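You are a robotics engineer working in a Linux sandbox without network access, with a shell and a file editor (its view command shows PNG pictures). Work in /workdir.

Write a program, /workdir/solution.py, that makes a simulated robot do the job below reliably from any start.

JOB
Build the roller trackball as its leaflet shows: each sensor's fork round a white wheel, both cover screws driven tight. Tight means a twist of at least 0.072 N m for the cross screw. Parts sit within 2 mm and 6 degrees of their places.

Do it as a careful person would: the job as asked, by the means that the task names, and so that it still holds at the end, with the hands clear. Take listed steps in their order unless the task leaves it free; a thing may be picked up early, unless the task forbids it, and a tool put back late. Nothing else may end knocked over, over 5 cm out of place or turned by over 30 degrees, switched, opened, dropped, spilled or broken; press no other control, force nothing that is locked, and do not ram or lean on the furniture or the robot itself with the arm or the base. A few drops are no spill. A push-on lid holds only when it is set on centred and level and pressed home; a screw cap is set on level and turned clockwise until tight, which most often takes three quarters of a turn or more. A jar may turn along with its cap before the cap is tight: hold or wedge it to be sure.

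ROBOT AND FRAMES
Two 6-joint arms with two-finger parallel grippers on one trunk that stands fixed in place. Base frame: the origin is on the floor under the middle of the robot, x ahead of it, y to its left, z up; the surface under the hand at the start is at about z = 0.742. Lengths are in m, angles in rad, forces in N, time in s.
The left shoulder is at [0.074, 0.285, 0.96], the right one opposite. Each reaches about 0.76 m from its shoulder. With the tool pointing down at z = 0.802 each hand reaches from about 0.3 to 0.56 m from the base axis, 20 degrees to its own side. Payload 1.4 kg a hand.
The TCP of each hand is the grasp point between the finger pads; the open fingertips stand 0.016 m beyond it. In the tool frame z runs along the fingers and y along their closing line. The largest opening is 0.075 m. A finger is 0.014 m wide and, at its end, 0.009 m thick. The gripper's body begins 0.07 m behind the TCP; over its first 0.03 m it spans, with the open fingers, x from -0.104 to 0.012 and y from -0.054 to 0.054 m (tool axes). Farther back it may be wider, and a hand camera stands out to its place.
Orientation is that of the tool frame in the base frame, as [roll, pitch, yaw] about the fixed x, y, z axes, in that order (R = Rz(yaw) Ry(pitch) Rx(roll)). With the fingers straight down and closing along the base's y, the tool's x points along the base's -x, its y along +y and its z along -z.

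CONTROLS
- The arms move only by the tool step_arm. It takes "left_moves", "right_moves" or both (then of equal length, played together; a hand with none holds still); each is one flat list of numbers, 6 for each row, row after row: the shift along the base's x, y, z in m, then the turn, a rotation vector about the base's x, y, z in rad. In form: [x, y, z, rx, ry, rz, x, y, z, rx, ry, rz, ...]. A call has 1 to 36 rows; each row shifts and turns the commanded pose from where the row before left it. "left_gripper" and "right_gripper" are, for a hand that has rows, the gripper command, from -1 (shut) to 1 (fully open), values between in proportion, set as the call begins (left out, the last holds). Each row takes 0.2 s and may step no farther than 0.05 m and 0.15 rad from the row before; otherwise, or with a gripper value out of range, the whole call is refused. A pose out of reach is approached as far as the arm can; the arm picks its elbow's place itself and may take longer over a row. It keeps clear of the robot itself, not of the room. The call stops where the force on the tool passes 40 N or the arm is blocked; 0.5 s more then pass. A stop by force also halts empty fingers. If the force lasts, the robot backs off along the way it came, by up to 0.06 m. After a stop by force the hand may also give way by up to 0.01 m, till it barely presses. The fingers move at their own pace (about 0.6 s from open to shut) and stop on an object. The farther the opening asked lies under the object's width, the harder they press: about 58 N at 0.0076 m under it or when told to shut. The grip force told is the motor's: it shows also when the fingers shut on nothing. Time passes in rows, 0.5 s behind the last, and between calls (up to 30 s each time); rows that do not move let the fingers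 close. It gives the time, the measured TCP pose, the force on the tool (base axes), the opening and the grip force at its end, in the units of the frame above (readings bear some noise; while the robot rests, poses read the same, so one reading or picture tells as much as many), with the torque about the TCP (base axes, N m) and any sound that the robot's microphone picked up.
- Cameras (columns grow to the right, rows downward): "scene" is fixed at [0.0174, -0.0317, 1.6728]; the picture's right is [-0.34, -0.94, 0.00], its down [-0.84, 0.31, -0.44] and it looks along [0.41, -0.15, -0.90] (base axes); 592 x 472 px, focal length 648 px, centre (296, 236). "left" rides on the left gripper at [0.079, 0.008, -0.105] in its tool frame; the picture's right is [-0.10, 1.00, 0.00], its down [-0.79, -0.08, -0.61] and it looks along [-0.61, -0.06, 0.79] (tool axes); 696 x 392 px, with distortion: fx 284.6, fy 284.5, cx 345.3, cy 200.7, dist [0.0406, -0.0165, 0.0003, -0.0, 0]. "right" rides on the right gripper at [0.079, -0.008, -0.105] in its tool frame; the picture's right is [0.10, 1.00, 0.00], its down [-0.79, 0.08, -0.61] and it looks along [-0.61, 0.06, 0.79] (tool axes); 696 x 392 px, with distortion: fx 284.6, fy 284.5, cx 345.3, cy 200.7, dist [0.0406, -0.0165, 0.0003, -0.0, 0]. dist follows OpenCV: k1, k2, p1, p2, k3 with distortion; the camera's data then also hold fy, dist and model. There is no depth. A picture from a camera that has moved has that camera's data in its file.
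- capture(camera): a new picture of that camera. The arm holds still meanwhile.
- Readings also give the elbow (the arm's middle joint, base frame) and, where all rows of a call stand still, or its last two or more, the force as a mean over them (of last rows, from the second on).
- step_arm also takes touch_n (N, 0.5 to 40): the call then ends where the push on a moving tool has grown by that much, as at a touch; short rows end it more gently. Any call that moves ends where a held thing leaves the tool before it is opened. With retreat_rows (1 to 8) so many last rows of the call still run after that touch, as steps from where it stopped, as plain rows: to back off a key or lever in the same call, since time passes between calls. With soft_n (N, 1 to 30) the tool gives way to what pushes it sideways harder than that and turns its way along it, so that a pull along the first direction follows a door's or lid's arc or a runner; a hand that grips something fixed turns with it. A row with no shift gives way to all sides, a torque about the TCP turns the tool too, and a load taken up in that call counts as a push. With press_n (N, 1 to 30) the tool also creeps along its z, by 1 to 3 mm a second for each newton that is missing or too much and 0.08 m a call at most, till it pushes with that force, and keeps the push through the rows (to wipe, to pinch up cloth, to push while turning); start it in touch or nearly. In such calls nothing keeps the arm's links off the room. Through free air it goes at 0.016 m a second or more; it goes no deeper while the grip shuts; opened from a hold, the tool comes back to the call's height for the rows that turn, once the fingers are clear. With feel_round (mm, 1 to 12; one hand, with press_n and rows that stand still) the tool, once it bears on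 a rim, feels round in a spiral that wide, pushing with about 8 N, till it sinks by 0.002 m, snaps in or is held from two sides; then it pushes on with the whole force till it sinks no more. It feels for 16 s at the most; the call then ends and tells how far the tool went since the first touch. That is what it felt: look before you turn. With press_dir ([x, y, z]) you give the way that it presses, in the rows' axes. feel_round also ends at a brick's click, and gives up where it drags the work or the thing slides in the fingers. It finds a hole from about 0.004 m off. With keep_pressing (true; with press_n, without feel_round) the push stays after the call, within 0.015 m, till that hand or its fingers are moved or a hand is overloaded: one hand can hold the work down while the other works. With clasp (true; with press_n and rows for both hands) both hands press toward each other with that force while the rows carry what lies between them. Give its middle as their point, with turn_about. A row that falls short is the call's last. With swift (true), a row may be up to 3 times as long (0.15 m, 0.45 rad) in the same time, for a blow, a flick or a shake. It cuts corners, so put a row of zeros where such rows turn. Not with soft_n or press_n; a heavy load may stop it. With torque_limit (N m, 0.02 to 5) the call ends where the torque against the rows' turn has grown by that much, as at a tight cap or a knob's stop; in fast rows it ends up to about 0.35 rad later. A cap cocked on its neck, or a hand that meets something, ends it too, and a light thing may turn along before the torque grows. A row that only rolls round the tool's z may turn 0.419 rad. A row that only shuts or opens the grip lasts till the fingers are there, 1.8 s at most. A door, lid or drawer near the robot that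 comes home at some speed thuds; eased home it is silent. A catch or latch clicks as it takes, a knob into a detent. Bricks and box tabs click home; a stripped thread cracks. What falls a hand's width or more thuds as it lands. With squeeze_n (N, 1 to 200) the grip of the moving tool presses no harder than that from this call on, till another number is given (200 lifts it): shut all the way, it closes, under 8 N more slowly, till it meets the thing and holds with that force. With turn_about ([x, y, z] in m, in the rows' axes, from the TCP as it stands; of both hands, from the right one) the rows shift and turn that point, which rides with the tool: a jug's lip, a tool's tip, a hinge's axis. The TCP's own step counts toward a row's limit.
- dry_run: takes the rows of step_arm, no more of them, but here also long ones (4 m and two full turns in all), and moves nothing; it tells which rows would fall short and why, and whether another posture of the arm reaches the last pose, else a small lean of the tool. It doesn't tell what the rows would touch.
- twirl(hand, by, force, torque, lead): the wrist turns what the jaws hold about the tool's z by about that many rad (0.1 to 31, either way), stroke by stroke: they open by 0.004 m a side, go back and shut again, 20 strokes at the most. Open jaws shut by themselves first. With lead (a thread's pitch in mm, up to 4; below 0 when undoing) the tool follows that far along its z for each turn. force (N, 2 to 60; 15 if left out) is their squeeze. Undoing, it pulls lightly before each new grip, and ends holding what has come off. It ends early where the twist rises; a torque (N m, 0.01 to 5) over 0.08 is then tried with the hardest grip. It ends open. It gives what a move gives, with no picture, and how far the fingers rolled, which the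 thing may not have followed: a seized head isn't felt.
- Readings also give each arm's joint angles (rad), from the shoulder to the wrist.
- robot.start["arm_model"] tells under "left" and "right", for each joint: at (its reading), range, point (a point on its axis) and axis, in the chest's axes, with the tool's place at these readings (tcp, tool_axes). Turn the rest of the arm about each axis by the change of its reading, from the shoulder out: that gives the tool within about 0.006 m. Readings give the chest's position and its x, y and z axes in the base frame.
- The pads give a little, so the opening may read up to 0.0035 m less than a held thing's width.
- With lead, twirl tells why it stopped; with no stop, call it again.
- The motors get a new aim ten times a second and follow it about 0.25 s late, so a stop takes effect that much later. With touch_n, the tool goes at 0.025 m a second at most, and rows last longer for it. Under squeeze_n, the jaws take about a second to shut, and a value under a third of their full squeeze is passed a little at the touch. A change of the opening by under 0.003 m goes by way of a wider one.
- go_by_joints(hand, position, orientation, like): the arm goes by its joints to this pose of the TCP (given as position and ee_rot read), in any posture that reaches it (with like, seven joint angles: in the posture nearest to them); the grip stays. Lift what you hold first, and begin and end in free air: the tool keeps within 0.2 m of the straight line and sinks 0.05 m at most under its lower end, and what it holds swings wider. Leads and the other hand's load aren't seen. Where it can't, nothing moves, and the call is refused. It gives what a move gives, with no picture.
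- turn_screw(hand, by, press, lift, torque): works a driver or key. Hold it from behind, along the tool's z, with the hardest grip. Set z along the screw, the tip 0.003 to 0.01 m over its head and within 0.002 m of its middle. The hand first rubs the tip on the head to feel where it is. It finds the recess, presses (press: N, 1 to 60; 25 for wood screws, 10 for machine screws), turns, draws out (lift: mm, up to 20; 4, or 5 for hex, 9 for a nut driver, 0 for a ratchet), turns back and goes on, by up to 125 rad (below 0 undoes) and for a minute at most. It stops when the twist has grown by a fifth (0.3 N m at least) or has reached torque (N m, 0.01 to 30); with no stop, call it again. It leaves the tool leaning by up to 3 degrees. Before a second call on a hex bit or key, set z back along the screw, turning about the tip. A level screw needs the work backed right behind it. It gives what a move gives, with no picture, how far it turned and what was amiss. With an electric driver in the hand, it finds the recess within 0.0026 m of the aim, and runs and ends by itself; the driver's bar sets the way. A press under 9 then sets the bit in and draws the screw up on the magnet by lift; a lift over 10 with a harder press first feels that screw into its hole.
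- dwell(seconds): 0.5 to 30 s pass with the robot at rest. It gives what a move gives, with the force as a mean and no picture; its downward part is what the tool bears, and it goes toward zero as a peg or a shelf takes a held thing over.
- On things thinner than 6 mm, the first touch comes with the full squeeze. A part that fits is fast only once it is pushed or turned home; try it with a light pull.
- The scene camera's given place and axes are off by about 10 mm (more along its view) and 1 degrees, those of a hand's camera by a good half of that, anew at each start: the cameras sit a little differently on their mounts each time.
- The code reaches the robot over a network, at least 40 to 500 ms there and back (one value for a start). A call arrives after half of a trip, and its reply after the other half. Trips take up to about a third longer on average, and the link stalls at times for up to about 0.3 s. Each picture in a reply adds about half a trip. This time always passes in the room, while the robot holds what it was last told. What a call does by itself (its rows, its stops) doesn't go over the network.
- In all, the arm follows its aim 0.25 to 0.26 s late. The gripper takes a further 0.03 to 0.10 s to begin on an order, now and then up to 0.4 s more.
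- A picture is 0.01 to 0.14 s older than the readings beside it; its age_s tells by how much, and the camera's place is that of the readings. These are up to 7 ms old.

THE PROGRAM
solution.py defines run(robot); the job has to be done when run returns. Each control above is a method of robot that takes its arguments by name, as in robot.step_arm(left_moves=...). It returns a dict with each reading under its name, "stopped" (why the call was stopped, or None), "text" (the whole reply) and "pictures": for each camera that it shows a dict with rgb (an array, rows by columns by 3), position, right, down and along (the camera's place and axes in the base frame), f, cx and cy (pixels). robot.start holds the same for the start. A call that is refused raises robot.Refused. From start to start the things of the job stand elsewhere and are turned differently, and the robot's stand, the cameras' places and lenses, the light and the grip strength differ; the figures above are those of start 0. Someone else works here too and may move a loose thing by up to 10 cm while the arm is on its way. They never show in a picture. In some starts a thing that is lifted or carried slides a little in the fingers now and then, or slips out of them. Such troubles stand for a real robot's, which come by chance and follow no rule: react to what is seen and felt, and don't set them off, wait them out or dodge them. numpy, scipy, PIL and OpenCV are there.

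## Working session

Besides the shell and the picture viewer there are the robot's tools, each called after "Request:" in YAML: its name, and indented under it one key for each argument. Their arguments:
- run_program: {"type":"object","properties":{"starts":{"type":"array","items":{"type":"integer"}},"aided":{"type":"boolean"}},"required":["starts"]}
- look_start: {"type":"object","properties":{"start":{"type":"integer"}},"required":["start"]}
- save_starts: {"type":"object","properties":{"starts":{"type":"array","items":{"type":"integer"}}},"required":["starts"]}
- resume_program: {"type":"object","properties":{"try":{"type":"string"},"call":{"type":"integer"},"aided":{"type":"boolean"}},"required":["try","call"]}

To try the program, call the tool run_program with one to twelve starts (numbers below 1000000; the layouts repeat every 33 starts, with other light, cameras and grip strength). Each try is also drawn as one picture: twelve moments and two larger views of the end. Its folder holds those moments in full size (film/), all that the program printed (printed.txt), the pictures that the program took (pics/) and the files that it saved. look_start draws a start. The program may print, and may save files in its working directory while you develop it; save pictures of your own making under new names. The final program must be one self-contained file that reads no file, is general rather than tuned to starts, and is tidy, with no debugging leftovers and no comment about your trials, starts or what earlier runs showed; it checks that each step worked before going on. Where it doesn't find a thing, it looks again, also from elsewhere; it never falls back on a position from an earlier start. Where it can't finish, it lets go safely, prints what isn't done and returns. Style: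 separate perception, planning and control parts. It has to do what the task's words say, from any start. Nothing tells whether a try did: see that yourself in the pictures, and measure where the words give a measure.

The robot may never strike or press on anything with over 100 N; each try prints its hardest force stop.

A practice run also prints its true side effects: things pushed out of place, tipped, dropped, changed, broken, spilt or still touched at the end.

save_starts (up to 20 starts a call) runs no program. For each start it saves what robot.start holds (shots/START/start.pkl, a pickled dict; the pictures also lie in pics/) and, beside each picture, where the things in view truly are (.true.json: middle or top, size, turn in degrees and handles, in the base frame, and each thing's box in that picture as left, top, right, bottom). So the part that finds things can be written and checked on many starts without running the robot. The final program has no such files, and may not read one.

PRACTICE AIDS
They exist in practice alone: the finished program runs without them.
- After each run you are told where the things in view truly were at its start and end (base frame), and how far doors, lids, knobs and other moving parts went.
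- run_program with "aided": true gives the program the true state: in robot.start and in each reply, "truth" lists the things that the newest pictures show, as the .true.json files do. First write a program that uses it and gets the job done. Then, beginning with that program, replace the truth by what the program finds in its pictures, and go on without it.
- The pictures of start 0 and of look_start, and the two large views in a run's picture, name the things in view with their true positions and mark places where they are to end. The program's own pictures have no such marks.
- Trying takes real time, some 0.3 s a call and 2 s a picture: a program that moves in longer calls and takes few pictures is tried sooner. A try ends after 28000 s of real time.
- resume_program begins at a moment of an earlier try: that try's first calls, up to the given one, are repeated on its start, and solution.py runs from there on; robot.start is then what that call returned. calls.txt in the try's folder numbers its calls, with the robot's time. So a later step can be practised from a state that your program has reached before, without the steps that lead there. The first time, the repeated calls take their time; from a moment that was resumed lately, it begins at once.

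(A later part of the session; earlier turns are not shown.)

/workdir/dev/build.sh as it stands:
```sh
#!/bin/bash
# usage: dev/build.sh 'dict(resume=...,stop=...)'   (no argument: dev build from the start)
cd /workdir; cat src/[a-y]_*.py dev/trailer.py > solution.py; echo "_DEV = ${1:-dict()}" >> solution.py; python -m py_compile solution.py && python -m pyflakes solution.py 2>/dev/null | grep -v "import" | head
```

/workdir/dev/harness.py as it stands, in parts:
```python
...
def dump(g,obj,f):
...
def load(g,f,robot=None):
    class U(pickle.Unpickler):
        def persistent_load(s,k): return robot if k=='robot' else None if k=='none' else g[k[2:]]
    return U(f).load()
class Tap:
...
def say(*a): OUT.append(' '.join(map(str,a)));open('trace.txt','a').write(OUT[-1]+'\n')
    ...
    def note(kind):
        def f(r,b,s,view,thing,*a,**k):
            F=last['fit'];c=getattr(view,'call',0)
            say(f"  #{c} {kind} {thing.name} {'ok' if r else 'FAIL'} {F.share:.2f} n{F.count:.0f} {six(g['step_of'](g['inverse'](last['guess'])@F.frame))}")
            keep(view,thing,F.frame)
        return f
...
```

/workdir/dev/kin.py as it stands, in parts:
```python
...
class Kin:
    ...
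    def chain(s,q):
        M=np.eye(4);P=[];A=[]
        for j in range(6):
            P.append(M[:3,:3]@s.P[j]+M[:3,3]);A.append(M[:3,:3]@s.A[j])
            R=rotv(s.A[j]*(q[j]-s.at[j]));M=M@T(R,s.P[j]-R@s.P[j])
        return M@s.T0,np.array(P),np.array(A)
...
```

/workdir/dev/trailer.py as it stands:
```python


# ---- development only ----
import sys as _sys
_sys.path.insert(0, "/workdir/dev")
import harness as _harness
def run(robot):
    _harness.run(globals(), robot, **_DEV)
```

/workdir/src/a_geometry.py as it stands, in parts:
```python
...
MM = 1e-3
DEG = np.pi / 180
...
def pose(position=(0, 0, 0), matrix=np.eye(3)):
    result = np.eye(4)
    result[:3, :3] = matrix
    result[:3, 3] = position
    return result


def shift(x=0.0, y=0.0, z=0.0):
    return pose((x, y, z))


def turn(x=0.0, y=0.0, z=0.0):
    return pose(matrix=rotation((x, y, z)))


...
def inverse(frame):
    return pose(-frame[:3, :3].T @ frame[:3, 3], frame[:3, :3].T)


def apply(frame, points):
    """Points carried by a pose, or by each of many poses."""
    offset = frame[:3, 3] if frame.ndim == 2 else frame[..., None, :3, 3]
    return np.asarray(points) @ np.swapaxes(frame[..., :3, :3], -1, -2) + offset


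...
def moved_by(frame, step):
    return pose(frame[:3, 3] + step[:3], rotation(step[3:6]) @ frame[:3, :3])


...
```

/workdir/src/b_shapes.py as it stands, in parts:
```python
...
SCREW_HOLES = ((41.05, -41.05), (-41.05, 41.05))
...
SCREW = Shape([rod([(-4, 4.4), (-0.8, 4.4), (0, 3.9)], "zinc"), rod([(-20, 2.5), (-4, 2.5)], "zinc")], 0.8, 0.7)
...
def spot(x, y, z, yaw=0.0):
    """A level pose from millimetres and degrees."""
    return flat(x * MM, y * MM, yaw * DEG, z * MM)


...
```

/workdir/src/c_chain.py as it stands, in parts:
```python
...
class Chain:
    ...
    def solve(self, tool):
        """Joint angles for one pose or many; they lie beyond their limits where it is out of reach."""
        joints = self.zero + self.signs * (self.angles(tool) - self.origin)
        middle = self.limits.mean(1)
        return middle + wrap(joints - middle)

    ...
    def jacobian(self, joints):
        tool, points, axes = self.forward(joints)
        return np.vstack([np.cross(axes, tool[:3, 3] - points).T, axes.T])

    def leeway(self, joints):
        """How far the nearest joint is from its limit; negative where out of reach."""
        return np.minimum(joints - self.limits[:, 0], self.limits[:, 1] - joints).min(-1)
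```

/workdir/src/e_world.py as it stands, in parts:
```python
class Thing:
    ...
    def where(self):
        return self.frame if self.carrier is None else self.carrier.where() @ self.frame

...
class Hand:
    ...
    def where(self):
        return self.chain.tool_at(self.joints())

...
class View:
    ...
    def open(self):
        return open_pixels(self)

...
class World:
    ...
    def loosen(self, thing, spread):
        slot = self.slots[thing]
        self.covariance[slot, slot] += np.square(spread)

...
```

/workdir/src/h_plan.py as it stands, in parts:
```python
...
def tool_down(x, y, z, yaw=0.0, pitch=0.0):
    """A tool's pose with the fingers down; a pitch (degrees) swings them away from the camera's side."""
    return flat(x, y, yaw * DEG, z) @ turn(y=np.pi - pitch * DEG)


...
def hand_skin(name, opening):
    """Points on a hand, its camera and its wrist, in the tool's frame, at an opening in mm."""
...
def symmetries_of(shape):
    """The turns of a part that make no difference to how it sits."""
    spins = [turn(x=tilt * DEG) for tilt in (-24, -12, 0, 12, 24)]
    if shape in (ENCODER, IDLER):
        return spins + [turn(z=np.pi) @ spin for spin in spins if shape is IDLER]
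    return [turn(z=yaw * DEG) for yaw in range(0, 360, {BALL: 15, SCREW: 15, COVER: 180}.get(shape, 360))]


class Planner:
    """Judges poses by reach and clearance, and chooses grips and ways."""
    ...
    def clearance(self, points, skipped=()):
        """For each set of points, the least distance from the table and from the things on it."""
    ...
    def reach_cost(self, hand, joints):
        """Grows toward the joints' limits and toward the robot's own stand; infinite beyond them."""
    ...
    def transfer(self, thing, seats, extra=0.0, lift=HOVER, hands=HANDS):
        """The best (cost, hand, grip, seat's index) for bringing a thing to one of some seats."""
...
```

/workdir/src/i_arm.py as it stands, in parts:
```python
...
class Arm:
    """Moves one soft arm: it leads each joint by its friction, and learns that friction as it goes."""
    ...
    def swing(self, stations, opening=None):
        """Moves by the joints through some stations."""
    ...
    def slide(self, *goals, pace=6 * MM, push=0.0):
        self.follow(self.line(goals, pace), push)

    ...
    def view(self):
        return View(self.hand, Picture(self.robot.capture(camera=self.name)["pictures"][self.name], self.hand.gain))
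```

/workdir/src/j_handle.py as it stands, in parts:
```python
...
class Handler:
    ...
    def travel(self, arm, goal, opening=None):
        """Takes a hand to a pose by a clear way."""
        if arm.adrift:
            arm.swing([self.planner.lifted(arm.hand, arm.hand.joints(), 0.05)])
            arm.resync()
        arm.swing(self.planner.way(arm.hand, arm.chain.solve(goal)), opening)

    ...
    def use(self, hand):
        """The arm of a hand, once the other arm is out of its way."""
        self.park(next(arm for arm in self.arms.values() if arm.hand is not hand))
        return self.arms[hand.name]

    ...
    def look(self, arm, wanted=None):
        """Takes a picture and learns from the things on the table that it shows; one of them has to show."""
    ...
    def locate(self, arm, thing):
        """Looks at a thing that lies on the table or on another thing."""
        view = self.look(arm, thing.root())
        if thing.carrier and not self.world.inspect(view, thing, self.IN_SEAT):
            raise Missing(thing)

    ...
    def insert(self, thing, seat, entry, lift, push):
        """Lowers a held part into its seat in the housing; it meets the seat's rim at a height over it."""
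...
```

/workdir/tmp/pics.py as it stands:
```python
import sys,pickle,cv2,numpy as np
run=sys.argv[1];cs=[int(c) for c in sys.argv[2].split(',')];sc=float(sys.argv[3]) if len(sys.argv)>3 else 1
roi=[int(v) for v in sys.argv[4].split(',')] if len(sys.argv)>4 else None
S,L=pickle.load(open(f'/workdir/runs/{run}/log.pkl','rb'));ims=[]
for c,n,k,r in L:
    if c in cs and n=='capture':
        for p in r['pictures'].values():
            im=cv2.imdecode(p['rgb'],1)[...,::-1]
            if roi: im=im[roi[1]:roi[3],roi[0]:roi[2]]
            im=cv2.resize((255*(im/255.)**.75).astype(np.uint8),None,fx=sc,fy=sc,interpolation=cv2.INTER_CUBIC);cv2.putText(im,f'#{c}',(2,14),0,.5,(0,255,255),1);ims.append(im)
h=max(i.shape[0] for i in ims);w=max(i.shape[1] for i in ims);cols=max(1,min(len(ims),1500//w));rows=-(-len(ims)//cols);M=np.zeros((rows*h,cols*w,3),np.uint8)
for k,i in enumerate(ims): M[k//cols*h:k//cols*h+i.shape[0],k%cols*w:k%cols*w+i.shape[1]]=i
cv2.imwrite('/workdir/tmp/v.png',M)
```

```bash
cd /workdir; ls runs/020_start4 runs/020_start4/film; sed -n 45,70p runs/020_start4/calls.txt | cut -c1-150
```

```text
runs/020_start4:
calls.txt
ck_9_48.pkl
end.pkl
film
film.png
fits.pkl
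log.pkl
pics
printed.txt
solution.py
trace.txt

runs/020_start4/film:
00_139s.png
01_149s.png
02_166s.png
03_180s.png
04_190s.png
05_201s.png
06_229s.png
07_242s.png
08_256s.png
09_272s.png
10_309s.png
11_312s.png
45 135.9 s step_arm
46 137.2 s step_arm
47 140.2 s step_arm
48 139.2 s capture
49 144.5 s step_arm
50 144.7 s capture
51 148.5 s step_arm
52 148.7 s capture
53 150.6 s step_arm
54 152.2 s step_arm
55 153.7 s step_arm
56 155.2 s step_arm
57 156.6 s step_arm
58 158.1 s step_arm
59 159.6 s step_arm
60 161.0 s step_arm
61 162.5 s step_arm
62 163.9 s step_arm
63 165.4 s step_arm
64 166.9 s step_arm
65 168.2 s step_arm
66 171.2 s step_arm
67 171.3 s capture
68 180.3 s step_arm
69 182.6 s step_arm
70 182.8 s capture
```

View /workdir/runs/020_start4/film.png

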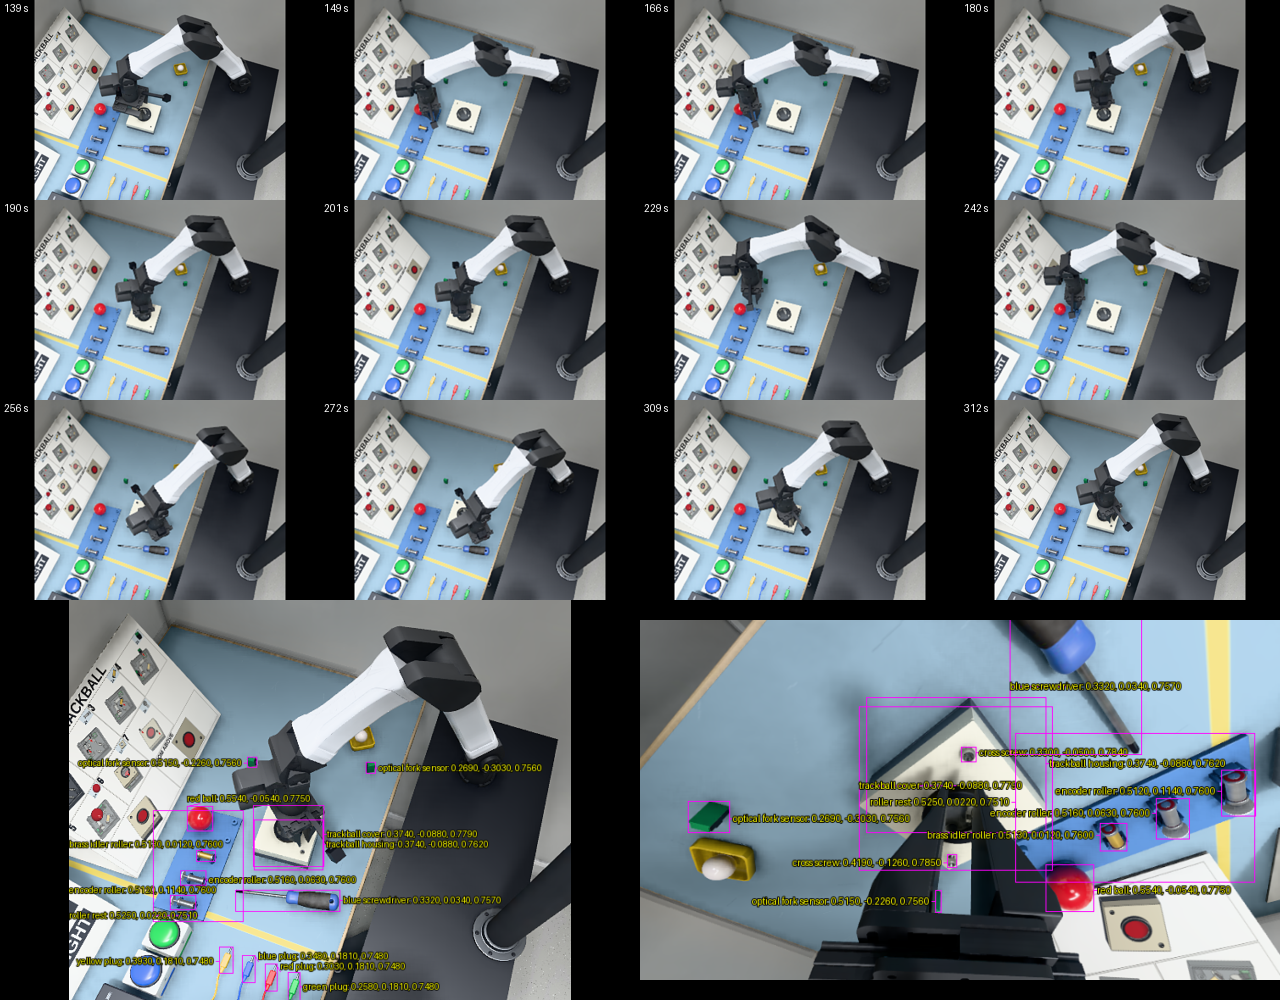

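```bash
cd /workdir; cat > tmp/t22.py <<'E'
import sys;sys.path.insert(0,'/workdir/dev')
from showfit import *
run=sys.argv[1];a,b=int(sys.argv[2]),int(sys.argv[3]);hn=sys.argv[5] if len(sys.argv)>5 else 'right'
S,L=pickle.load(open(f'/workdir/runs/{run}/log.pkl','rb'))
job=harness.load(globals(),open(sys.argv[4],'rb'));arm=job.arms[hn];ch=arm.chain;cmd=arm.command
np.set_printoptions(precision=1,suppress=True,linewidth=200)
for c,n,k,r in L:
    if n!='step_arm' or hn+'_moves' not in k: continue
    rows=np.array(k[hn+'_moves']).reshape(-1,6);C=[]
    for row in rows: cmd=moved_by(cmd,row);C.append(ch.solve(cmd))
    arm.hand.note(r);q=arm.hand.read
    tau=ch.jacobian(q).T@np.r_[r[hn+'_force'],r[hn+'_moment']]
    if a<=c<=b: print(c,'q',q*100,'lag',(C[-1]-q)*1e3,'from wrench',-tau/Arm.STIFFNESS*1e3,r.get(hn+'_mean force'))
E
OMP_NUM_THREADS=1 python tmp/t22.py 020_start4 49 104 runs/017_start4/ck_9_48.pkl
```

```text
49 q [ 46.3 110.1  80.7 123.  156.5 145.2] lag [-1.1 -8.   2.6 -3.1 -1.7  3.2] from wrench [  3.7  -5.2  -3.5  -6.6 -12.3   0.1] None
51 q [ 46.1 113.8  87.3 112.8 156.5 146.1] lag [  0.4  -6.3   9.4 -10.1  -1.   -2.9] from wrench [ 1.6 10.   6.7 19.3 -2.7 -6. ] None
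53 q [ 46.1 113.8  87.3 112.8 156.5 145.5] lag [ -0.6  -8.5  18.2 -19.1  -0.7  -0.2] from wrench [  1.6  -0.8  -4.9 -42.2  -5.    7.4] None
54 q [ 46.1 113.8  87.3 112.8 156.5 145.8] lag [ -1.6  -8.2  19.1 -19.6  -0.7   1.4] from wrench [ -2.    3.5  -1.4 -29.1   1.9   4.8] None
55 q [ 46.2 113.8  87.3 112.7 156.5 145.8] lag [ -2.1  -8.5  20.3 -21.3  -0.7  -0.8] from wrench [ 2.7 14.2  5.9 -8.1 -7.2 -1.4] None
56 q [ 46.2 113.8  87.3 112.7 156.7 145.8] lag [ -1.   -7.8  20.5 -21.9  -0.1   0.3] from wrench [-4.4 12.7  7.   9.2 12.1 -3.5] None
57 q [ 46.1 113.6  89.6 112.1 156.5 145.8] lag [ -1.1  -7.    0.9 -18.2   1.9   0.3] from wrench [ -2.4  -2.8  -8.2 -62.6   0.1  10.2] None
58 q [ 45.4 113.9  89.1 112.3 154.6 145.3] lag [ -2.7 -10.3  11.5 -30.   -4.2  -2.9] from wrench [ 3.1 10.2  9.5 42.3 -7.5 -6.8] None
59 q [ 45.4 113.9  89.  112.3 154.6 145.3] lag [ -1.8  -8.5   7.  -27.4  -1.8  -1.1] from wrench [  0.8   4.5   6.4  39.8   0.5 -11.1] None
60 q [ 45.5 113.7  89.3 112.  154.6 144.7] lag [ -1.9  -6.8   3.8 -26.5  -1.6   1. ] from wrench [  1.7   1.2  -3.  -33.    0.4  -1.9] None
61 q [ 45.5 113.7  89.3 112.  154.8 145.1] lag [ -2.   -8.2   6.8 -30.3  -1.9  -0.1] from wrench [ 1.3  4.8  4.5 19.1 -0.7 -5.7] None
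62 q [ 45.5 113.9  89.  112.1 154.8 145.1] lag [ -1.5  -9.3   8.6 -33.   -1.8  -0.1] from wrench [ -4.3  -2.7  -5.1 -35.   10.    0.6] None
63 q [ 45.5 113.6  89.5 111.7 154.7 145.1] lag [ -1.5  -5.7   2.  -29.2  -1.6  -0.1] from wrench [  0.4   3.4  -2.4 -36.5  -0.5   1.2] None
64 q [ 45.5 113.7  89.3 111.8 154.7 145.2] lag [ -2.2  -9.    8.  -35.3  -1.8  -0.8] from wrench [-0.4  1.5  0.6  1.2  2.5 -8. ] None
65 q [ 45.5 113.7  89.3 111.6 154.7 145.2] lag [ -2.   -9.4   8.8 -33.6  -1.6  -0.7] from wrench [  1.3  -1.3  -3.2 -25.7  -4.    5.2] [-0.83, -0.27, 0.84]
66 q [ 45.5 110.   82.4 120.3 154.6 145. ] lag [-2.  -9.5  9.5 -7.8 -0.5  0.9] from wrench [  0.3 -10.1  -6.4 -12.4 -10.5   2.3] None
68 q [  57.6   39.8  180.2   77.   161.5 -155.9] lag [  7.9 -31.3  16.4 -17.9  14.  -24.1] from wrench [ 1.5  2.9  9.9 54.5 -4.9  8.9] None
69 q [  57.4   44.7  186.    66.   161.4 -157.2] lag [-0.5 -7.7  2.5  4.3  0.8  0.7] from wrench [ -1.   -5.2  -6.7 -22.5   5.2  -1.3] None
71 q [  58.5   52.   187.2   59.2  162.2 -156.1] lag [  1.4 -13.9  13.1  -7.9   3.7  -0.6] from wrench [-5.2 -2.8  0.   9.6 19.1  1.9] None
73 q [  58.5   51.9  187.2   60.4  162.  -156. ] lag [ -0.9  -7.8   7.9 -11.4   1.4  -0.6] from wrench [-1.8 -2.4 -2.3 -4.4  6.6  2.4] None
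74 q [  58.4   52.1  187.1   60.8  162.2 -156.2] lag [  1.1 -10.1   8.8 -12.4   1.1   1.4] from wrench [ 4.1 -1.8 -0.5  4.  -8.6 -1. ] None
75 q [  58.4   52.1  187.1   60.5  161.7 -153.1] lag [ -0.3  -8.4   8.5 -13.6   3.1   5.1] from wrench [ 0.4  0.   0.4  1.3 -6.4  5.1] None
76 q [  58.4   52.   187.2   60.1  161.9 -150.7] lag [ -0.1  -8.    6.8 -11.2   2.2  -0.1] from wrench [ -0.4  -1.9  -3.3 -13.7   3.5  -2.9] None
77 q [  58.2   52.   187.2   60.   161.7 -148.6] lag [  0.7  -8.    7.9 -14.8   3.7  -0.1] from wrench [ -1.9  -5.9  -7.2 -25.3  13.2  -5.2] None
78 q [  58.2   51.9  187.2   59.7  161.8 -148.4] lag [ -0.2  -8.3   7.5 -12.7   1.2   2.7] from wrench [-2.  -0.4 -0.9 -5.1  5.6 -2.6] None
79 q [  58.2   52.   187.    59.9  161.8 -146.2] lag [ -0.6  -9.5   9.7 -17.3   1.6  -1.5] from wrench [ -3.   -0.4  -1.7 -10.2  12.5  -1.5] None
80 q [  58.2   51.9  187.2   59.6  161.8 -146.3] lag [  0.   -7.5   6.  -12.8   1.7   1.4] from wrench [ -0.3  -1.4  -2.8 -15.6   2.8  -5. ] None
81 q [  58.3   51.9  187.2   59.4  161.9 -145.7] lag [ -1.4  -8.4   7.8 -14.1   0.7   0.5] from wrench [-2.  -0.3  3.6 21.5  6.1  3.1] None
82 q [  58.3   51.9  187.2   59.3  161.8 -144.6] lag [ -0.2  -8.4   8.2 -15.3   3.   -1.4] from wrench [ 2.4  0.   3.5 20.1 -6.1  2.7] None
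83 q [  58.2   51.8  187.3   59.2  161.8 -144.4] lag [  0.3  -7.6   6.6 -14.2   3.9   1.5] from wrench [-1.   2.3  4.6 20.3  3.9  2.7] None
84 q [  58.2   51.9  187.3   59.2  161.8 -144.1] lag [ -0.2  -9.3   8.8 -15.9   2.1  -1. ] from wrench [-0.4 -2.6 -2.2 -5.   5.  -1.3] None
85 q [  58.2   53.5  188.9   56.4  161.8 -144.1] lag [ -0.9 -11.2  -2.8  -1.8   3.   -0.7] from wrench [  2.9  -3.4  -6.4 -24.1  -6.5  -3.9] None
87 q [  58.1   54.1  189.9   53.9  161.9 -144.1] lag [  1.   -0.9   4.9 -11.6   1.3  -0.2] from wrench [ -5.9  16.3   4.1 -28.9   3.4  -3.6] None
89 q [  58.2   54.1  190.    53.8  162.1 -144.2] lag [ -1.4  -1.8  10.1 -24.9   0.7   1.2] from wrench [ -3.9  24.7   6.5 -45.5 -12.5  -7.7] None
91 q [  58.3   53.7  189.8   53.   162.3 -144.2] lag [ -2.4   1.3  12.4 -16.5  -1.2   1. ] from wrench [-2.5  2.2  3.5 15.2  5.2  6.4] [-0.03, 0.34, 1.22]
92 q [  58.3   46.7  185.4   64.2  162.4 -144.2] lag [-0.7 -8.6  0.1 -5.3  1.3 -0. ] from wrench [-4.3 -1.7  4.1 31.4 20.3  1.4] None
94 q [ 37.9  93.2 101.6 119.3 155.6 161.1] lag [ -8.7  21.7 -12.2  11.9 -13.6  22.9] from wrench [ -2.6  -4.9  -8.8 -54.7   0.8  10.6] None
95 q [ 38.1  95.9 108.4 108.2 155.5 163.8] lag [-1.1 -6.   0.9  5.9  2.4 -3. ] from wrench [  4.4  -4.5  -6.3 -31.8 -14.6   3.5] None
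97 q [ 38.1 101.3 113.8  98.5 156.9 163.3] lag [-1.3 -8.8  1.9 -0.2 -2.2  1. ] from wrench [  1.3  -5.5  -7.7 -39.9  -6.3   7.7] None
99 q [ 37.6 101.2 113.7  99.8 155.1 163.5] lag [ -2.3  -8.3   4.7 -13.3  -3.3  -2.2] from wrench [ 0.  -0.2 -0.7 -7.   3.2  2.5] None
100 q [ 37.6 101.4 113.4  99.8 155.1 164.6] lag [ -0.5 -11.    7.  -11.3  -0.5  -1.5] from wrench [  0.4  -7.3  -5.3 -14.5  -5.8   3. ] None
101 q [ 37.6 101.3 113.5  99.8 155.1 164.1] lag [ -1.2  -8.6   3.6 -10.6  -0.6  -5.6] from wrench [ 0.9  1.8  2.8 14.   1.7 -3.3] None
102 q [ 37.6 101.3 113.6  99.7 155.1 164.1] lag [-1.2 -7.9  2.3 -9.  -0.7 -5.6] from wrench [-1.1 10.3  9.2 30.5 10.4 -5.1] [0.51, 0.08, -0.03]
103 q [ 37.6  96.3 108.4 109.6 155.2 164. ] lag [-2.  -8.9  5.6 -9.8 -0.7 -1.2] from wrench [  4.2  -1.6   3.9  40.3 -12.2  -9.9] None
```

```bash
cd /workdir; cat > tmp/x_touch.py <<'E'
housing=job.things['housing']
part=job.things['screw 1'];turns=np.array(symmetries_of(SCREW));seat=spot(*SCREW_HOLES[0],64.8)
_,hand,grip,_=job.planner.transfer(part,housing.where()@seat@spot(0,0,-6)@turns,lift=.035);arm=job.use(hand)
job.travel(arm, shift(z=Planner.HOVER) @ part.where() @ grip.frame, grip.opening);job.locate(arm,part)
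for h in (20,12,8,5,2,0,-2):
    arm.slide(shift(z=h*MM) @ part.where() @ grip.frame,pace=3*MM)
job.locate(arm,part)
left=job.arms['left']
for t in (tool_down(.40,.12,.86,-70,50),tool_down(.50,.16,.86,-90,50),tool_down(.36,.05,.85,-30,50)):
    q=left.chain.solve(t);say('leeway',left.chain.leeway(q))
    if left.chain.leeway(q)>0.02:
        left.swing([left.chain.solve(shift(z=.06)@t),q]);left.view()
E
cat > tmp/t23.py <<'E'
import sys;sys.path.insert(0,'/workdir/dev')
from showfit import *
job=harness.load(globals(),open('/workdir/runs/020_start4/ck_9_48.pkl','rb'))
h=job.world.hands['left'];tgt=np.array([.53,-.05,.81])
for pos in [(.42,.12,.86),(.5,.14,.87),(.46,.10,.85),(.52,.10,.85)]:
  for yaw in range(-180,180,30):
    for pitch in (-70,-50,-30,-10,10,30,50,70):
        t=tool_down(*pos,yaw,pitch);lw=h.chain.leeway(h.chain.solve(t));cam=t@h.mount;l=apply(inverse(cam),tgt)
        if lw>.05 and abs(l[0]/l[2])<.7 and -.6<l[1]/l[2]<-.05 and l[2]>0: print(pos,yaw,pitch,round(lw,2),cam[:3,3].round(2),(l[:2]/l[2]).round(2))
E
OMP_NUM_THREADS=1 python tmp/t23.py
```

```text
(0.42, 0.12, 0.86) -90 50 0.69 [0.43 0.23 0.87] [ 0.39 -0.21]
(0.42, 0.12, 0.86) -90 70 0.33 [0.43 0.23 0.83] [ 0.41 -0.45]
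(0.42, 0.12, 0.86) -60 50 0.79 [0.37 0.23 0.87] [ 0.04 -0.16]
(0.42, 0.12, 0.86) -60 70 0.52 [0.38 0.22 0.83] [ 0.02 -0.4 ]
(0.42, 0.12, 0.86) -30 50 0.65 [0.33 0.19 0.87] [-0.3  -0.14]
(0.42, 0.12, 0.86) -30 70 0.36 [0.33 0.19 0.83] [-0.35 -0.37]
(0.42, 0.12, 0.86) 90 -70 0.31 [0.41 0.19 0.95] [-0.46 -0.45]
(0.5, 0.14, 0.87) -120 30 0.06 [0.56 0.22 0.92] [ 0.46 -0.06]
(0.5, 0.14, 0.87) -90 50 0.67 [0.51 0.25 0.88] [ 0.1 -0.2]
(0.5, 0.14, 0.87) -90 70 0.32 [0.51 0.25 0.84] [ 0.09 -0.45]
(0.5, 0.14, 0.87) -60 50 0.92 [0.45 0.25 0.88] [-0.23 -0.18]
(0.5, 0.14, 0.87) -60 70 0.67 [0.46 0.24 0.84] [-0.28 -0.42]
(0.5, 0.14, 0.87) -30 50 0.96 [0.41 0.21 0.88] [-0.62 -0.2 ]
(0.5, 0.14, 0.87) 90 -70 0.32 [0.49 0.21 0.96] [-0.14 -0.49]
(0.46, 0.1, 0.85) -120 30 0.3 [0.52 0.18 0.9 ] [ 0.64 -0.08]
(0.46, 0.1, 0.85) -120 50 0.07 [0.53 0.19 0.86] [ 0.65 -0.26]
(0.46, 0.1, 0.85) -90 50 0.7 [0.47 0.21 0.86] [ 0.26 -0.17]
(0.46, 0.1, 0.85) -90 70 0.34 [0.47 0.21 0.82] [ 0.27 -0.39]
(0.46, 0.1, 0.85) -60 50 0.97 [0.41 0.21 0.86] [-0.05 -0.14]
(0.46, 0.1, 0.85) -60 70 0.7 [0.42 0.2  0.82] [-0.07 -0.36]
(0.46, 0.1, 0.85) -30 50 0.83 [0.37 0.17 0.86] [-0.37 -0.13]
(0.46, 0.1, 0.85) -30 70 0.52 [0.37 0.17 0.82] [-0.42 -0.33]
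(0.46, 0.1, 0.85) 90 -70 0.28 [0.45 0.17 0.94] [-0.33 -0.46]
(0.52, 0.1, 0.85) -90 50 0.69 [0.53 0.21 0.86] [ 0.04 -0.16]
(0.52, 0.1, 0.85) -90 70 0.34 [0.53 0.21 0.82] [ 0.02 -0.37]
(0.52, 0.1, 0.85) -60 50 0.97 [0.47 0.21 0.86] [-0.26 -0.14]
(0.52, 0.1, 0.85) -60 70 0.75 [0.48 0.2  0.82] [-0.31 -0.34]
(0.52, 0.1, 0.85) -30 50 1.09 [0.43 0.17 0.86] [-0.62 -0.16]
(0.52, 0.1, 0.85) -30 70 0.65 [0.43 0.17 0.82] [-0.69 -0.31]
(0.52, 0.1, 0.85) 90 -70 0.31 [0.51 0.17 0.94] [-0.08 -0.48]
```

```bash
cd /workdir; sed -i 's/^for t in .*/for t in (tool_down(.42,.13,.87,-60,55),tool_down(.53,.11,.86,-90,52)):/' tmp/x_touch.py; dev/build.sh 'dict(resume="/workdir/runs/017_start4/ck_9_48.pkl",extra="/workdir/tmp/x_touch.py")'
```

```text
(no output)
```

Request:
resume_program:
  try: "017_start4"
  call: 48

```text
start 4: the program ran to its end; ended at 171 s after 14 calls; force stops 0; side effects: tb ball is still touched; picture: runs/021_start4/film.png
truly, at the start (base frame, m): trackball housing middle [0.375, -0.088, 0.762], turned 4.0 degrees; encoder roller middle [0.512, 0.114, 0.76], turned -86.0 degrees; encoder roller middle [0.515, 0.063, 0.76], turned -86.0 degrees; brass idler roller middle [0.513, 0.012, 0.76], turned -86.0 degrees; optical fork sensor middle [0.269, -0.303, 0.756], turned 30.0 degrees; optical fork sensor middle [0.515, -0.226, 0.756], turned 1.0 degrees; red ball middle [0.554, -0.054, 0.775], turned 94.0 degrees; trackball cover middle [0.381, -0.235, 0.757], turned -92.0 degrees; cross screw middle [0.488, -0.037, 0.758], turned 94.0 degrees; cross screw middle [0.491, -0.078, 0.758], turned 94.0 degrees; red plug middle [0.303, 0.181, 0.748], turned -90.0 degrees; green plug middle [0.258, 0.181, 0.748], turned -90.0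 degrees; blue plug middle [0.348, 0.181, 0.748], turned -90.0 degrees; white trackball middle [0.311, -0.368, 0.76], turned 123.0 degrees; yellow plug middle [0.393, 0.181, 0.748], turned -90.0 degrees; yellow parts tray middle [0.311, -0.368, 0.75], turned 123.0 degrees
truly, at the end (base frame, m): trackball housing middle [0.375, -0.088, 0.762], turned 4.0 degrees; encoder roller middle [0.512, 0.114, 0.76], turned -86.0 degrees; encoder roller middle [0.515, 0.063, 0.76], turned -86.0 degrees; brass idler roller middle [0.513, 0.012, 0.76], turned -86.0 degrees; optical fork sensor middle [0.269, -0.303, 0.756], turned 30.0 degrees; optical fork sensor middle [0.515, -0.226, 0.756], turned 1.0 degrees; red ball middle [0.554, -0.054, 0.775], turned 94.0 degrees; trackball cover middle [0.375, -0.087, 0.779], turned 4.0 degrees; cross screw middle [0.488, -0.036, 0.758], turned 94.0 degrees; roller rest middle [0.524, 0.022, 0.751], turned -86.0 degrees; blue screwdriver middle [0.332, 0.034, 0.757], turned 12.0 degrees; yellow plug middle [0.393, 0.181, 0.748], turned -90.0 degrees; trackball leaflet middle [0.726, -0.109, 0.875], turned -88.0 degrees; green plug middle [0.258, 0.181, 0.748], turned -90.0 degrees; wiring chart middle [0.719, 0.375, 0.875], turned -90.0 degrees; white trackball middle [0.311, -0.368, 0.76], turned 123.0 degrees
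reached the end: 62 calls, 4 pictures, t 171, real 26
```

```bash
cd /workdir; cat runs/021_start4/trace.txt | cut -c1-160; python tmp/pics.py 021_start4 60,62 3 230,40,470,240
```

```text
  #49 r move14 err [0.7 0.2 1.0 -0.1 -0.3 0.1] at [488.2 -37.2 812.8]
  #50 obs housing ok 0.70 n567 [-0.3 -0.2 -0.7 -0.2 0.1 -0.1]
  #50 obs rest ok 0.76 n476 [-0.6 0.0 1.0 0.2 0.1 0.1]
  #50 ins screw 1 ok 0.51 n23 [-0.2 0.0 -0.2 0.2 0.1 -0.0]
  #51 r move7 err [0.6 -0.5 -0.4 -0.0 0.1 -0.0] at [487.6 -38.  796.1]
  #52 r move4 err [-0.4 -0.4 -3.4 -0.2 0.2 -0.2] at [486.6 -37.9 785.2]
  #53 r move2 err [0.1 -0.6 -0.1 -0.1 -0.0 0.1] at [487.1 -38.  784.5]
  #54 r move2 err [-0.7 -0.5 -0.1 -0.1 0.1 -0.1] at [486.3 -37.9 781.5]
  #55 r move3 err [1.5 0.9 1.7 0.2 -0.4 -0.2] at [488.6 -36.5 780.2]
  #56 r move3 err [-1.1 -0.5 1.3 -0.0 0.1 0.1] at [485.9 -37.9 777.9]
  #57 r move3 err [-0.8 -0.4 3.5 -0.0 0.0 0.1] at [486.2 -37.8 778.1]
  #58 obs housing ok 0.69 n476 [-0.2 -0.4 -0.7 -0.1 0.2 -0.0]
  #58 obs rest ok 0.73 n438 [-0.6 0.2 1.1 0.1 0.1 0.0]
  #58 ins screw 1 ok 0.39 n16 [-0.2 0.1 -0.2 -0.9 -0.7 -0.0]
leeway 0.7228563911431127
  #59 l move20 err [1.6 0.4 1.0 0.2 0.0 0.1] at [421.6 130.4 871. ]
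leeway 0.6489153598877639
  #61 l move20 err [0.1 0.7 0.3 0.2 -0.0 0.2] at [530.1 110.7 860.3]
```

View /workdir/tmp/v.png

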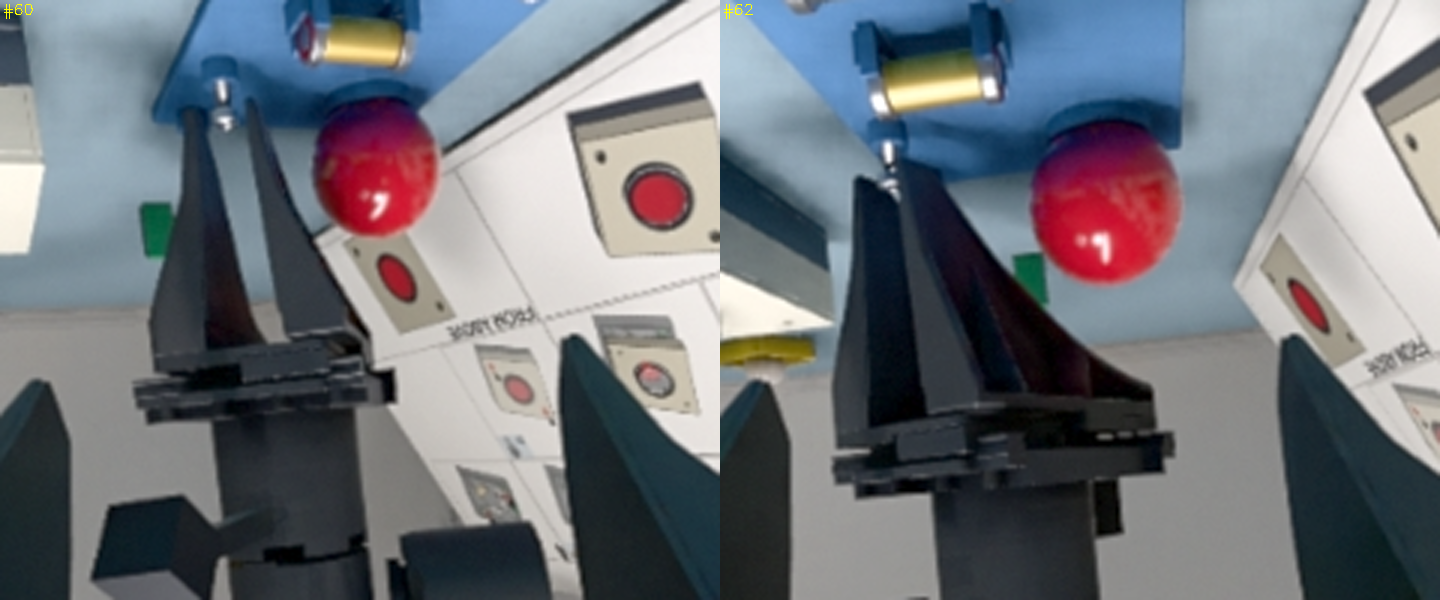

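```bash
cd /workdir; ls runs/015_start4/ck* runs/017_start4/ck*; cat > tmp/t24.py <<'E'
import sys;sys.path.insert(0,'/workdir/dev')
from showfit import *
import glob
job=harness.load(globals(),open(glob.glob('/workdir/runs/015_start4/ck_1_*')[0],'rb'))
h=job.world.hands['right'];H=job.things['housing']
boss=apply(H.where(),np.array([*SCREW_HOLES[0],41])*MM);print(boss)
for yaw in (-30,0,30,60):
  for roll in (90,-90):
    R=turn(z=yaw*DEG)@turn(y=(180-75)*DEG)@turn(z=roll*DEG)
    way=np.sign(-R[2,1])
    out=[]
    for x,z in [(12,22),(-60,22),(12,-28),(-60,-28)]:
        t=pose(boss)@R@spot(-x,-way*37.5,-z);q=h.chain.solve(t)
        out.append((round(float(h.chain.leeway(q)),2),round(float(job.planner.reach_cost(h,q[None])[0]),1),round(1e3*float(job.planner.clearance(apply(t,hand_skin('right',75)),(H,))),1)))
    print(yaw,roll,way,out,R[:3,0].round(1))
E
OMP_NUM_THREADS=1 python tmp/t24.py
```

```text
runs/015_start4/ck_0_0.pkl
runs/015_start4/ck_1_27.pkl
runs/015_start4/ck_2_27.pkl
runs/015_start4/ck_3_55.pkl
runs/015_start4/ck_4_81.pkl
runs/015_start4/ck_5_111.pkl
runs/015_start4/ck_6_149.pkl
runs/017_start4/ck_0_0.pkl
runs/017_start4/ck_1_27.pkl
runs/017_start4/ck_8_27.pkl
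runs/017_start4/ck_9_48.pkl
[ 0.42 -0.13  0.78]
-30 90 -1.0 [(-0.46, inf, 14.0), (-0.56, inf, 14.0), (-0.13, inf, 9.9), (-0.24, inf, 7.1)] [ 0.5  0.9 -0. ]
-30 -90 1.0 [(0.26, 0.1, 14.0), (0.27, 0.0, 14.0), (0.33, 0.0, 14.0), (0.37, 0.0, 1.5)] [-0.5 -0.9 -0. ]
0 90 -1.0 [(-0.25, inf, 14.0), (0.05, inf, 14.0), (-0.12, inf, 3.1), (0.1, 2.4, 11.3)] [-0.  1. -0.]
0 -90 1.0 [(0.21, 0.6, 14.0), (-0.09, inf, 14.0), (0.23, 0.4, 14.0), (-0.0, inf, 1.8)] [-0. -1. -0.]
30 90 -1.0 [(-0.19, inf, 8.7), (-0.29, inf, 14.0), (-0.04, inf, 3.9), (-0.11, inf, 11.3)] [-0.5  0.9 -0. ]
30 -90 1.0 [(-0.28, inf, 14.0), (-0.26, inf, 6.6), (-0.1, inf, 14.0), (-0.09, inf, 1.8)] [ 0.5 -0.9 -0. ]
60 90 -1.0 [(0.44, 0.0, 7.2), (0.1, 2.3, 14.0), (0.38, 0.0, 7.2), (0.1, 2.2, 11.3)] [-0.9  0.5 -0. ]
60 -90 1.0 [(-0.1, inf, 14.0), (0.11, 1.2, 8.1), (-0.05, inf, 9.8), (0.2, 0.4, 5.7)] [ 0.9 -0.5 -0. ]
```

```bash
cd /workdir; cat > tmp/x_probe.py <<'E'
import pickle
H=job.things['housing'];arm=job.use(job.world.hands['right'])
R=turn(z=-30*DEG)@turn(y=105*DEG)@turn(z=-90*DEG)
def boss(): return apply(H.where(),np.array([*SCREW_HOLES[0],41])*MM)
def at(x,y,z): return pose(boss())@R@spot(-x,-37.5-y,-z)
job.travel(arm,shift(z=.03)@at(0,30,0),0.075);job.look(arm)
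out=[]
for i,z in enumerate((20,10,0,-10,-20,-30)):
    xs=[14,6,-4,-14,-24,-34,-44,-54,-64,-74][:5+i]
    for x in xs[::1 if i%2==0 else -1]:
        top=22+max(0,-z)*.45
        arm.slide(at(x,top,z),pace=8*MM);hit=False
        for y in np.arange(top-4,-2,-4):
            g=at(x,y,z);arm.slide(g,pace=4*MM,push=.3)
            if arm.hand.where()[2,3]-g[2,3]>2.6*MM: hit=True;break
        if hit: job.world.loosen(H,[.5*MM,.5*MM,0,0,0,.3*DEG]);job.look(arm)
        rel=inverse(arm.hand.where())@pose(boss(),H.where()[:3,:3]);out.append((x,z,hit,rel,arm.hand.opening))
        say('PROBE',x,z,hit,(rel[:3,3]/MM-[0,arm.hand.opening/2/MM,0]).round(1))
        arm.slide(at(x,top,z),pace=8*MM)
pickle.dump(out,open('probe.pkl','wb'))
E
dev/build.sh 'dict(resume="/workdir/runs/017_start4/ck_1_27.pkl",stop=1,extra="/workdir/tmp/x_probe.py")'
```

```text
(no output)
```

Request:
resume_program:
  try: "017_start4"
  call: 27

```text
start 4: the program ran to its end; ended at 692 s after 329 calls; force stops 0; side effects: none; picture: runs/022_start4/film.png
truly, at the start (base frame, m): trackball housing middle [0.375, -0.088, 0.762], turned 4.0 degrees; encoder roller middle [0.512, 0.114, 0.76], turned -86.0 degrees; encoder roller middle [0.515, 0.063, 0.76], turned -86.0 degrees; brass idler roller middle [0.513, 0.012, 0.76], turned -86.0 degrees; optical fork sensor middle [0.269, -0.303, 0.756], turned 30.0 degrees; optical fork sensor middle [0.515, -0.226, 0.756], turned 1.0 degrees; red ball middle [0.554, -0.054, 0.775], turned 94.0 degrees; trackball cover middle [0.381, -0.235, 0.757], turned -92.0 degrees; cross screw middle [0.488, -0.037, 0.758], turned 94.0 degrees; cross screw middle [0.491, -0.078, 0.758], turned 94.0 degrees; red plug middle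 [0.303, 0.181, 0.748], turned -90.0 degrees; green plug middle [0.258, 0.181, 0.748], turned -90.0 degrees; blue plug middle [0.348, 0.181, 0.748], turned -90.0 degrees; white trackball middle [0.311, -0.368, 0.76], turned 123.0 degrees; yellow plug middle [0.393, 0.181, 0.748], turned -90.0 degrees; yellow parts tray middle [0.311, -0.368, 0.75], turned 123.0 degrees
truly, at the end (base frame, m): trackball housing middle [0.375, -0.088, 0.762], turned 4.0 degrees; encoder roller middle [0.512, 0.114, 0.76], turned -86.0 degrees; encoder roller middle [0.515, 0.063, 0.76], turned -86.0 degrees; brass idler roller middle [0.513, 0.012, 0.76], turned -86.0 degrees; optical fork sensor middle [0.269, -0.303, 0.756], turned 30.0 degrees; optical fork sensor middle [0.515, -0.226, 0.756], turned 1.0 degrees; red ball middle [0.554, -0.054, 0.775], turned 94.0 degrees; trackball cover middle [0.381, -0.235, 0.757], turned -92.0 degrees; cross screw middle [0.488, -0.037, 0.758], turned 94.0 degrees; cross screw middle [0.491, -0.078, 0.758], turned 94.0 degrees; roller rest middle [0.524, 0.022, 0.751], turned -86.0 degrees; blue screwdriver middle [0.332, 0.034, 0.757], turned 12.0 degrees; trackball leaflet middle [0.726, -0.109, 0.875], turned -88.0 degrees; green plug middle [0.258, 0.181, 0.748], turned -90.0 degrees; red plug middle [0.303, 0.181, 0.748], turned -90.0 degrees; yellow plug middle [0.393, 0.181, 0.748], turned -90.0 degrees
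reached the end: 356 calls, 40 pictures, t 692, real 634
```

```bash
cd /workdir; grep PROBE runs/022_start4/trace.txt; grep -c FAIL runs/022_start4/trace.txt; grep "obs housing" runs/022_start4/trace.txt | head -8
```

```text
PROBE 14 20 False [14.3  2.9 19.8]
PROBE 6 20 True [ 6.5  7.3 20.1]
PROBE -4 20 True [-2.6  7.1 20.5]
PROBE -14 20 False [-12.9   0.1  20.5]
PROBE -24 20 False [-23.7   0.4  19.7]
PROBE -34 10 True [-36.9   9.9   7. ]
PROBE -24 10 True [-20.8   8.7  10. ]
PROBE -14 10 True [-14.    8.8  10.1]
PROBE -4 10 True [-2.4 11.2  9.9]
PROBE 6 10 True [ 5.7 11.1 10.5]
PROBE 14 10 False [13.3 -0.3 11. ]
PROBE 14 0 False [14.4  1.   0.1]
PROBE 6 0 True [ 7.3 11.2  0.9]
PROBE -4 0 True [-4.  11.4 -0. ]
PROBE -14 0 True [-14.4  11.2   0.5]
PROBE -24 0 True [-24.8  11.3  -0.1]
PROBE -34 0 True [-34.8  11.4   0. ]
PROBE -44 0 False [-44.    1.9   1.3]
PROBE -54 -10 True [-54.9  17.3 -10.7]
PROBE -44 -10 True [-44.4  17.3  -9.6]
PROBE -34 -10 True [-32.5  17.2  -9.5]
PROBE -24 -10 True [-24.4  17.3  -9.4]
PROBE -14 -10 True [-13.1  17.9  -9.6]
PROBE -4 -10 True [ -2.7  18.2 -10.3]
PROBE 6 -10 True [ 5.4 17.7 -9.8]
PROBE 14 -10 True [14.9  2.7 -9.2]
PROBE 14 -20 True [ 14.8   4.7 -19.5]
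PROBE 6 -20 True [  6.9  19.7 -20.5]
PROBE -4 -20 True [ -3.4  20.  -19.9]
PROBE -14 -20 True [-13.5  19.9 -19.5]
PROBE -24 -20 True [-21.8  19.8 -20.1]
PROBE -34 -20 True [-33.5  20.1 -20.8]
PROBE -44 -20 True [-43.   19.9 -19.8]
PROBE -54 -20 True [-53.   19.6 -19.7]
PROBE -64 -20 True [-63.3   5.3 -19.6]
PROBE -74 -30 True [-73.2  23.4 -30.8]
PROBE -64 -30 True [-63.7  23.2 -30.1]
PROBE -54 -30 True [-53.4  23.6 -31. ]
PROBE -44 -30 True [-44.9  23.4 -30.8]
PROBE -34 -30 True [-34.1  23.2 -30.1]
PROBE -24 -30 True [-24.1  23.4 -30.3]
PROBE -14 -30 True [-14.4  23.4 -30.2]
PROBE -4 -30 True [ -3.4  23.4 -30.1]
PROBE 6 -30 True [  5.7  23.4 -30. ]
PROBE 14 -30 True [ 14.2  16.7 -29.9]
0
```

```bash
cd /workdir; grep -h -A12 "take " runs/015_start4/trace.txt runs/015_start0/trace.txt runs/016_start4/trace.txt runs/017_start4/trace.txt | grep -E "take |jaws" ; grep -h -E "take |jaws 0 " runs/015_start4/trace.txt runs/015_start0/trace.txt runs/016_start4/trace.txt runs/017_start4/trace.txt
```

```text
  take encoder roller 1 left tool z [0.17, 0.01, -0.98] x [-0.98, -0.07, -0.17]
  #37 jaws 0 -> 11.0 22.1N
  take encoder roller 2 left tool z [0.17, 0.01, -0.98] x [-0.98, -0.07, -0.17]
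  #63 jaws 0 -> 11.1 24.8N
  take idler roller right tool z [0.34, 0.02, -0.94] x [-0.94, -0.07, -0.34]
  take sensor 1 right tool z [0.0, -0.0, -1.0] x [0.03, -1.0, 0.0]
  #121 jaws 0 -> 15.3 24.6N
  take sensor 2 right tool z [0.0, -0.0, -1.0] x [-0.5, 0.87, -0.0]
  #156 jaws 0 -> 15.1 25.0N
  take housing right tool z [-0.0, -0.0, -1.0] x [-0.58, -0.82, 0.0]
  #34 jaws 0 -> 13.5 58.3N
  take sensor 2 right tool z [0.0, -0.0, -1.0] x [-0.5, 0.87, -0.0]
  #155 jaws 0 -> 15.1 51.0N
  take ball right tool z [0.33, 0.09, -0.94] x [-0.91, -0.25, -0.34]
  take cover right tool z [-0.0, -0.0, -1.0] x [0.02, 1.0, -0.0]
  #32 jaws 0 -> 56.6 51.1N
  take screw 1 right tool z [-0.0, -0.0, -1.0] x [-0.56, 0.83, 0.0]
  take encoder roller 1 left tool z [0.17, 0.01, -0.98] x [-0.98, -0.07, -0.17]
  #37 jaws 0 -> 11.0 22.1N
  take encoder roller 2 left tool z [0.17, 0.01, -0.98] x [-0.98, -0.07, -0.17]
  #63 jaws 0 -> 11.1 24.8N
  take idler roller right tool z [0.34, 0.02, -0.94] x [-0.94, -0.07, -0.34]
  #93 jaws 0 -> 11.0 24.7N
  take sensor 1 right tool z [0.0, -0.0, -1.0] x [0.03, -1.0, 0.0]
  #121 jaws 0 -> 15.3 24.6N
  take sensor 2 right tool z [0.0, -0.0, -1.0] x [-0.5, 0.87, -0.0]
  #156 jaws 0 -> 15.1 25.0N
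  take housing right tool z [-0.0, -0.0, -1.0] x [-0.58, -0.82, 0.0]
  #34 jaws 0 -> 13.5 58.3N
  take sensor 2 right tool z [0.0, -0.0, -1.0] x [-0.5, 0.87, -0.0]
  #155 jaws 0 -> 15.1 51.0N
  take ball right tool z [0.33, 0.09, -0.94] x [-0.91, -0.25, -0.34]
  take cover right tool z [-0.0, -0.0, -1.0] x [0.02, 1.0, -0.0]
  #32 jaws 0 -> 56.6 51.1N
  take screw 1 right tool z [-0.0, -0.0, -1.0] x [-0.56, 0.83, 0.0]
  #61 jaws 0 -> 7.9 50.6N
```

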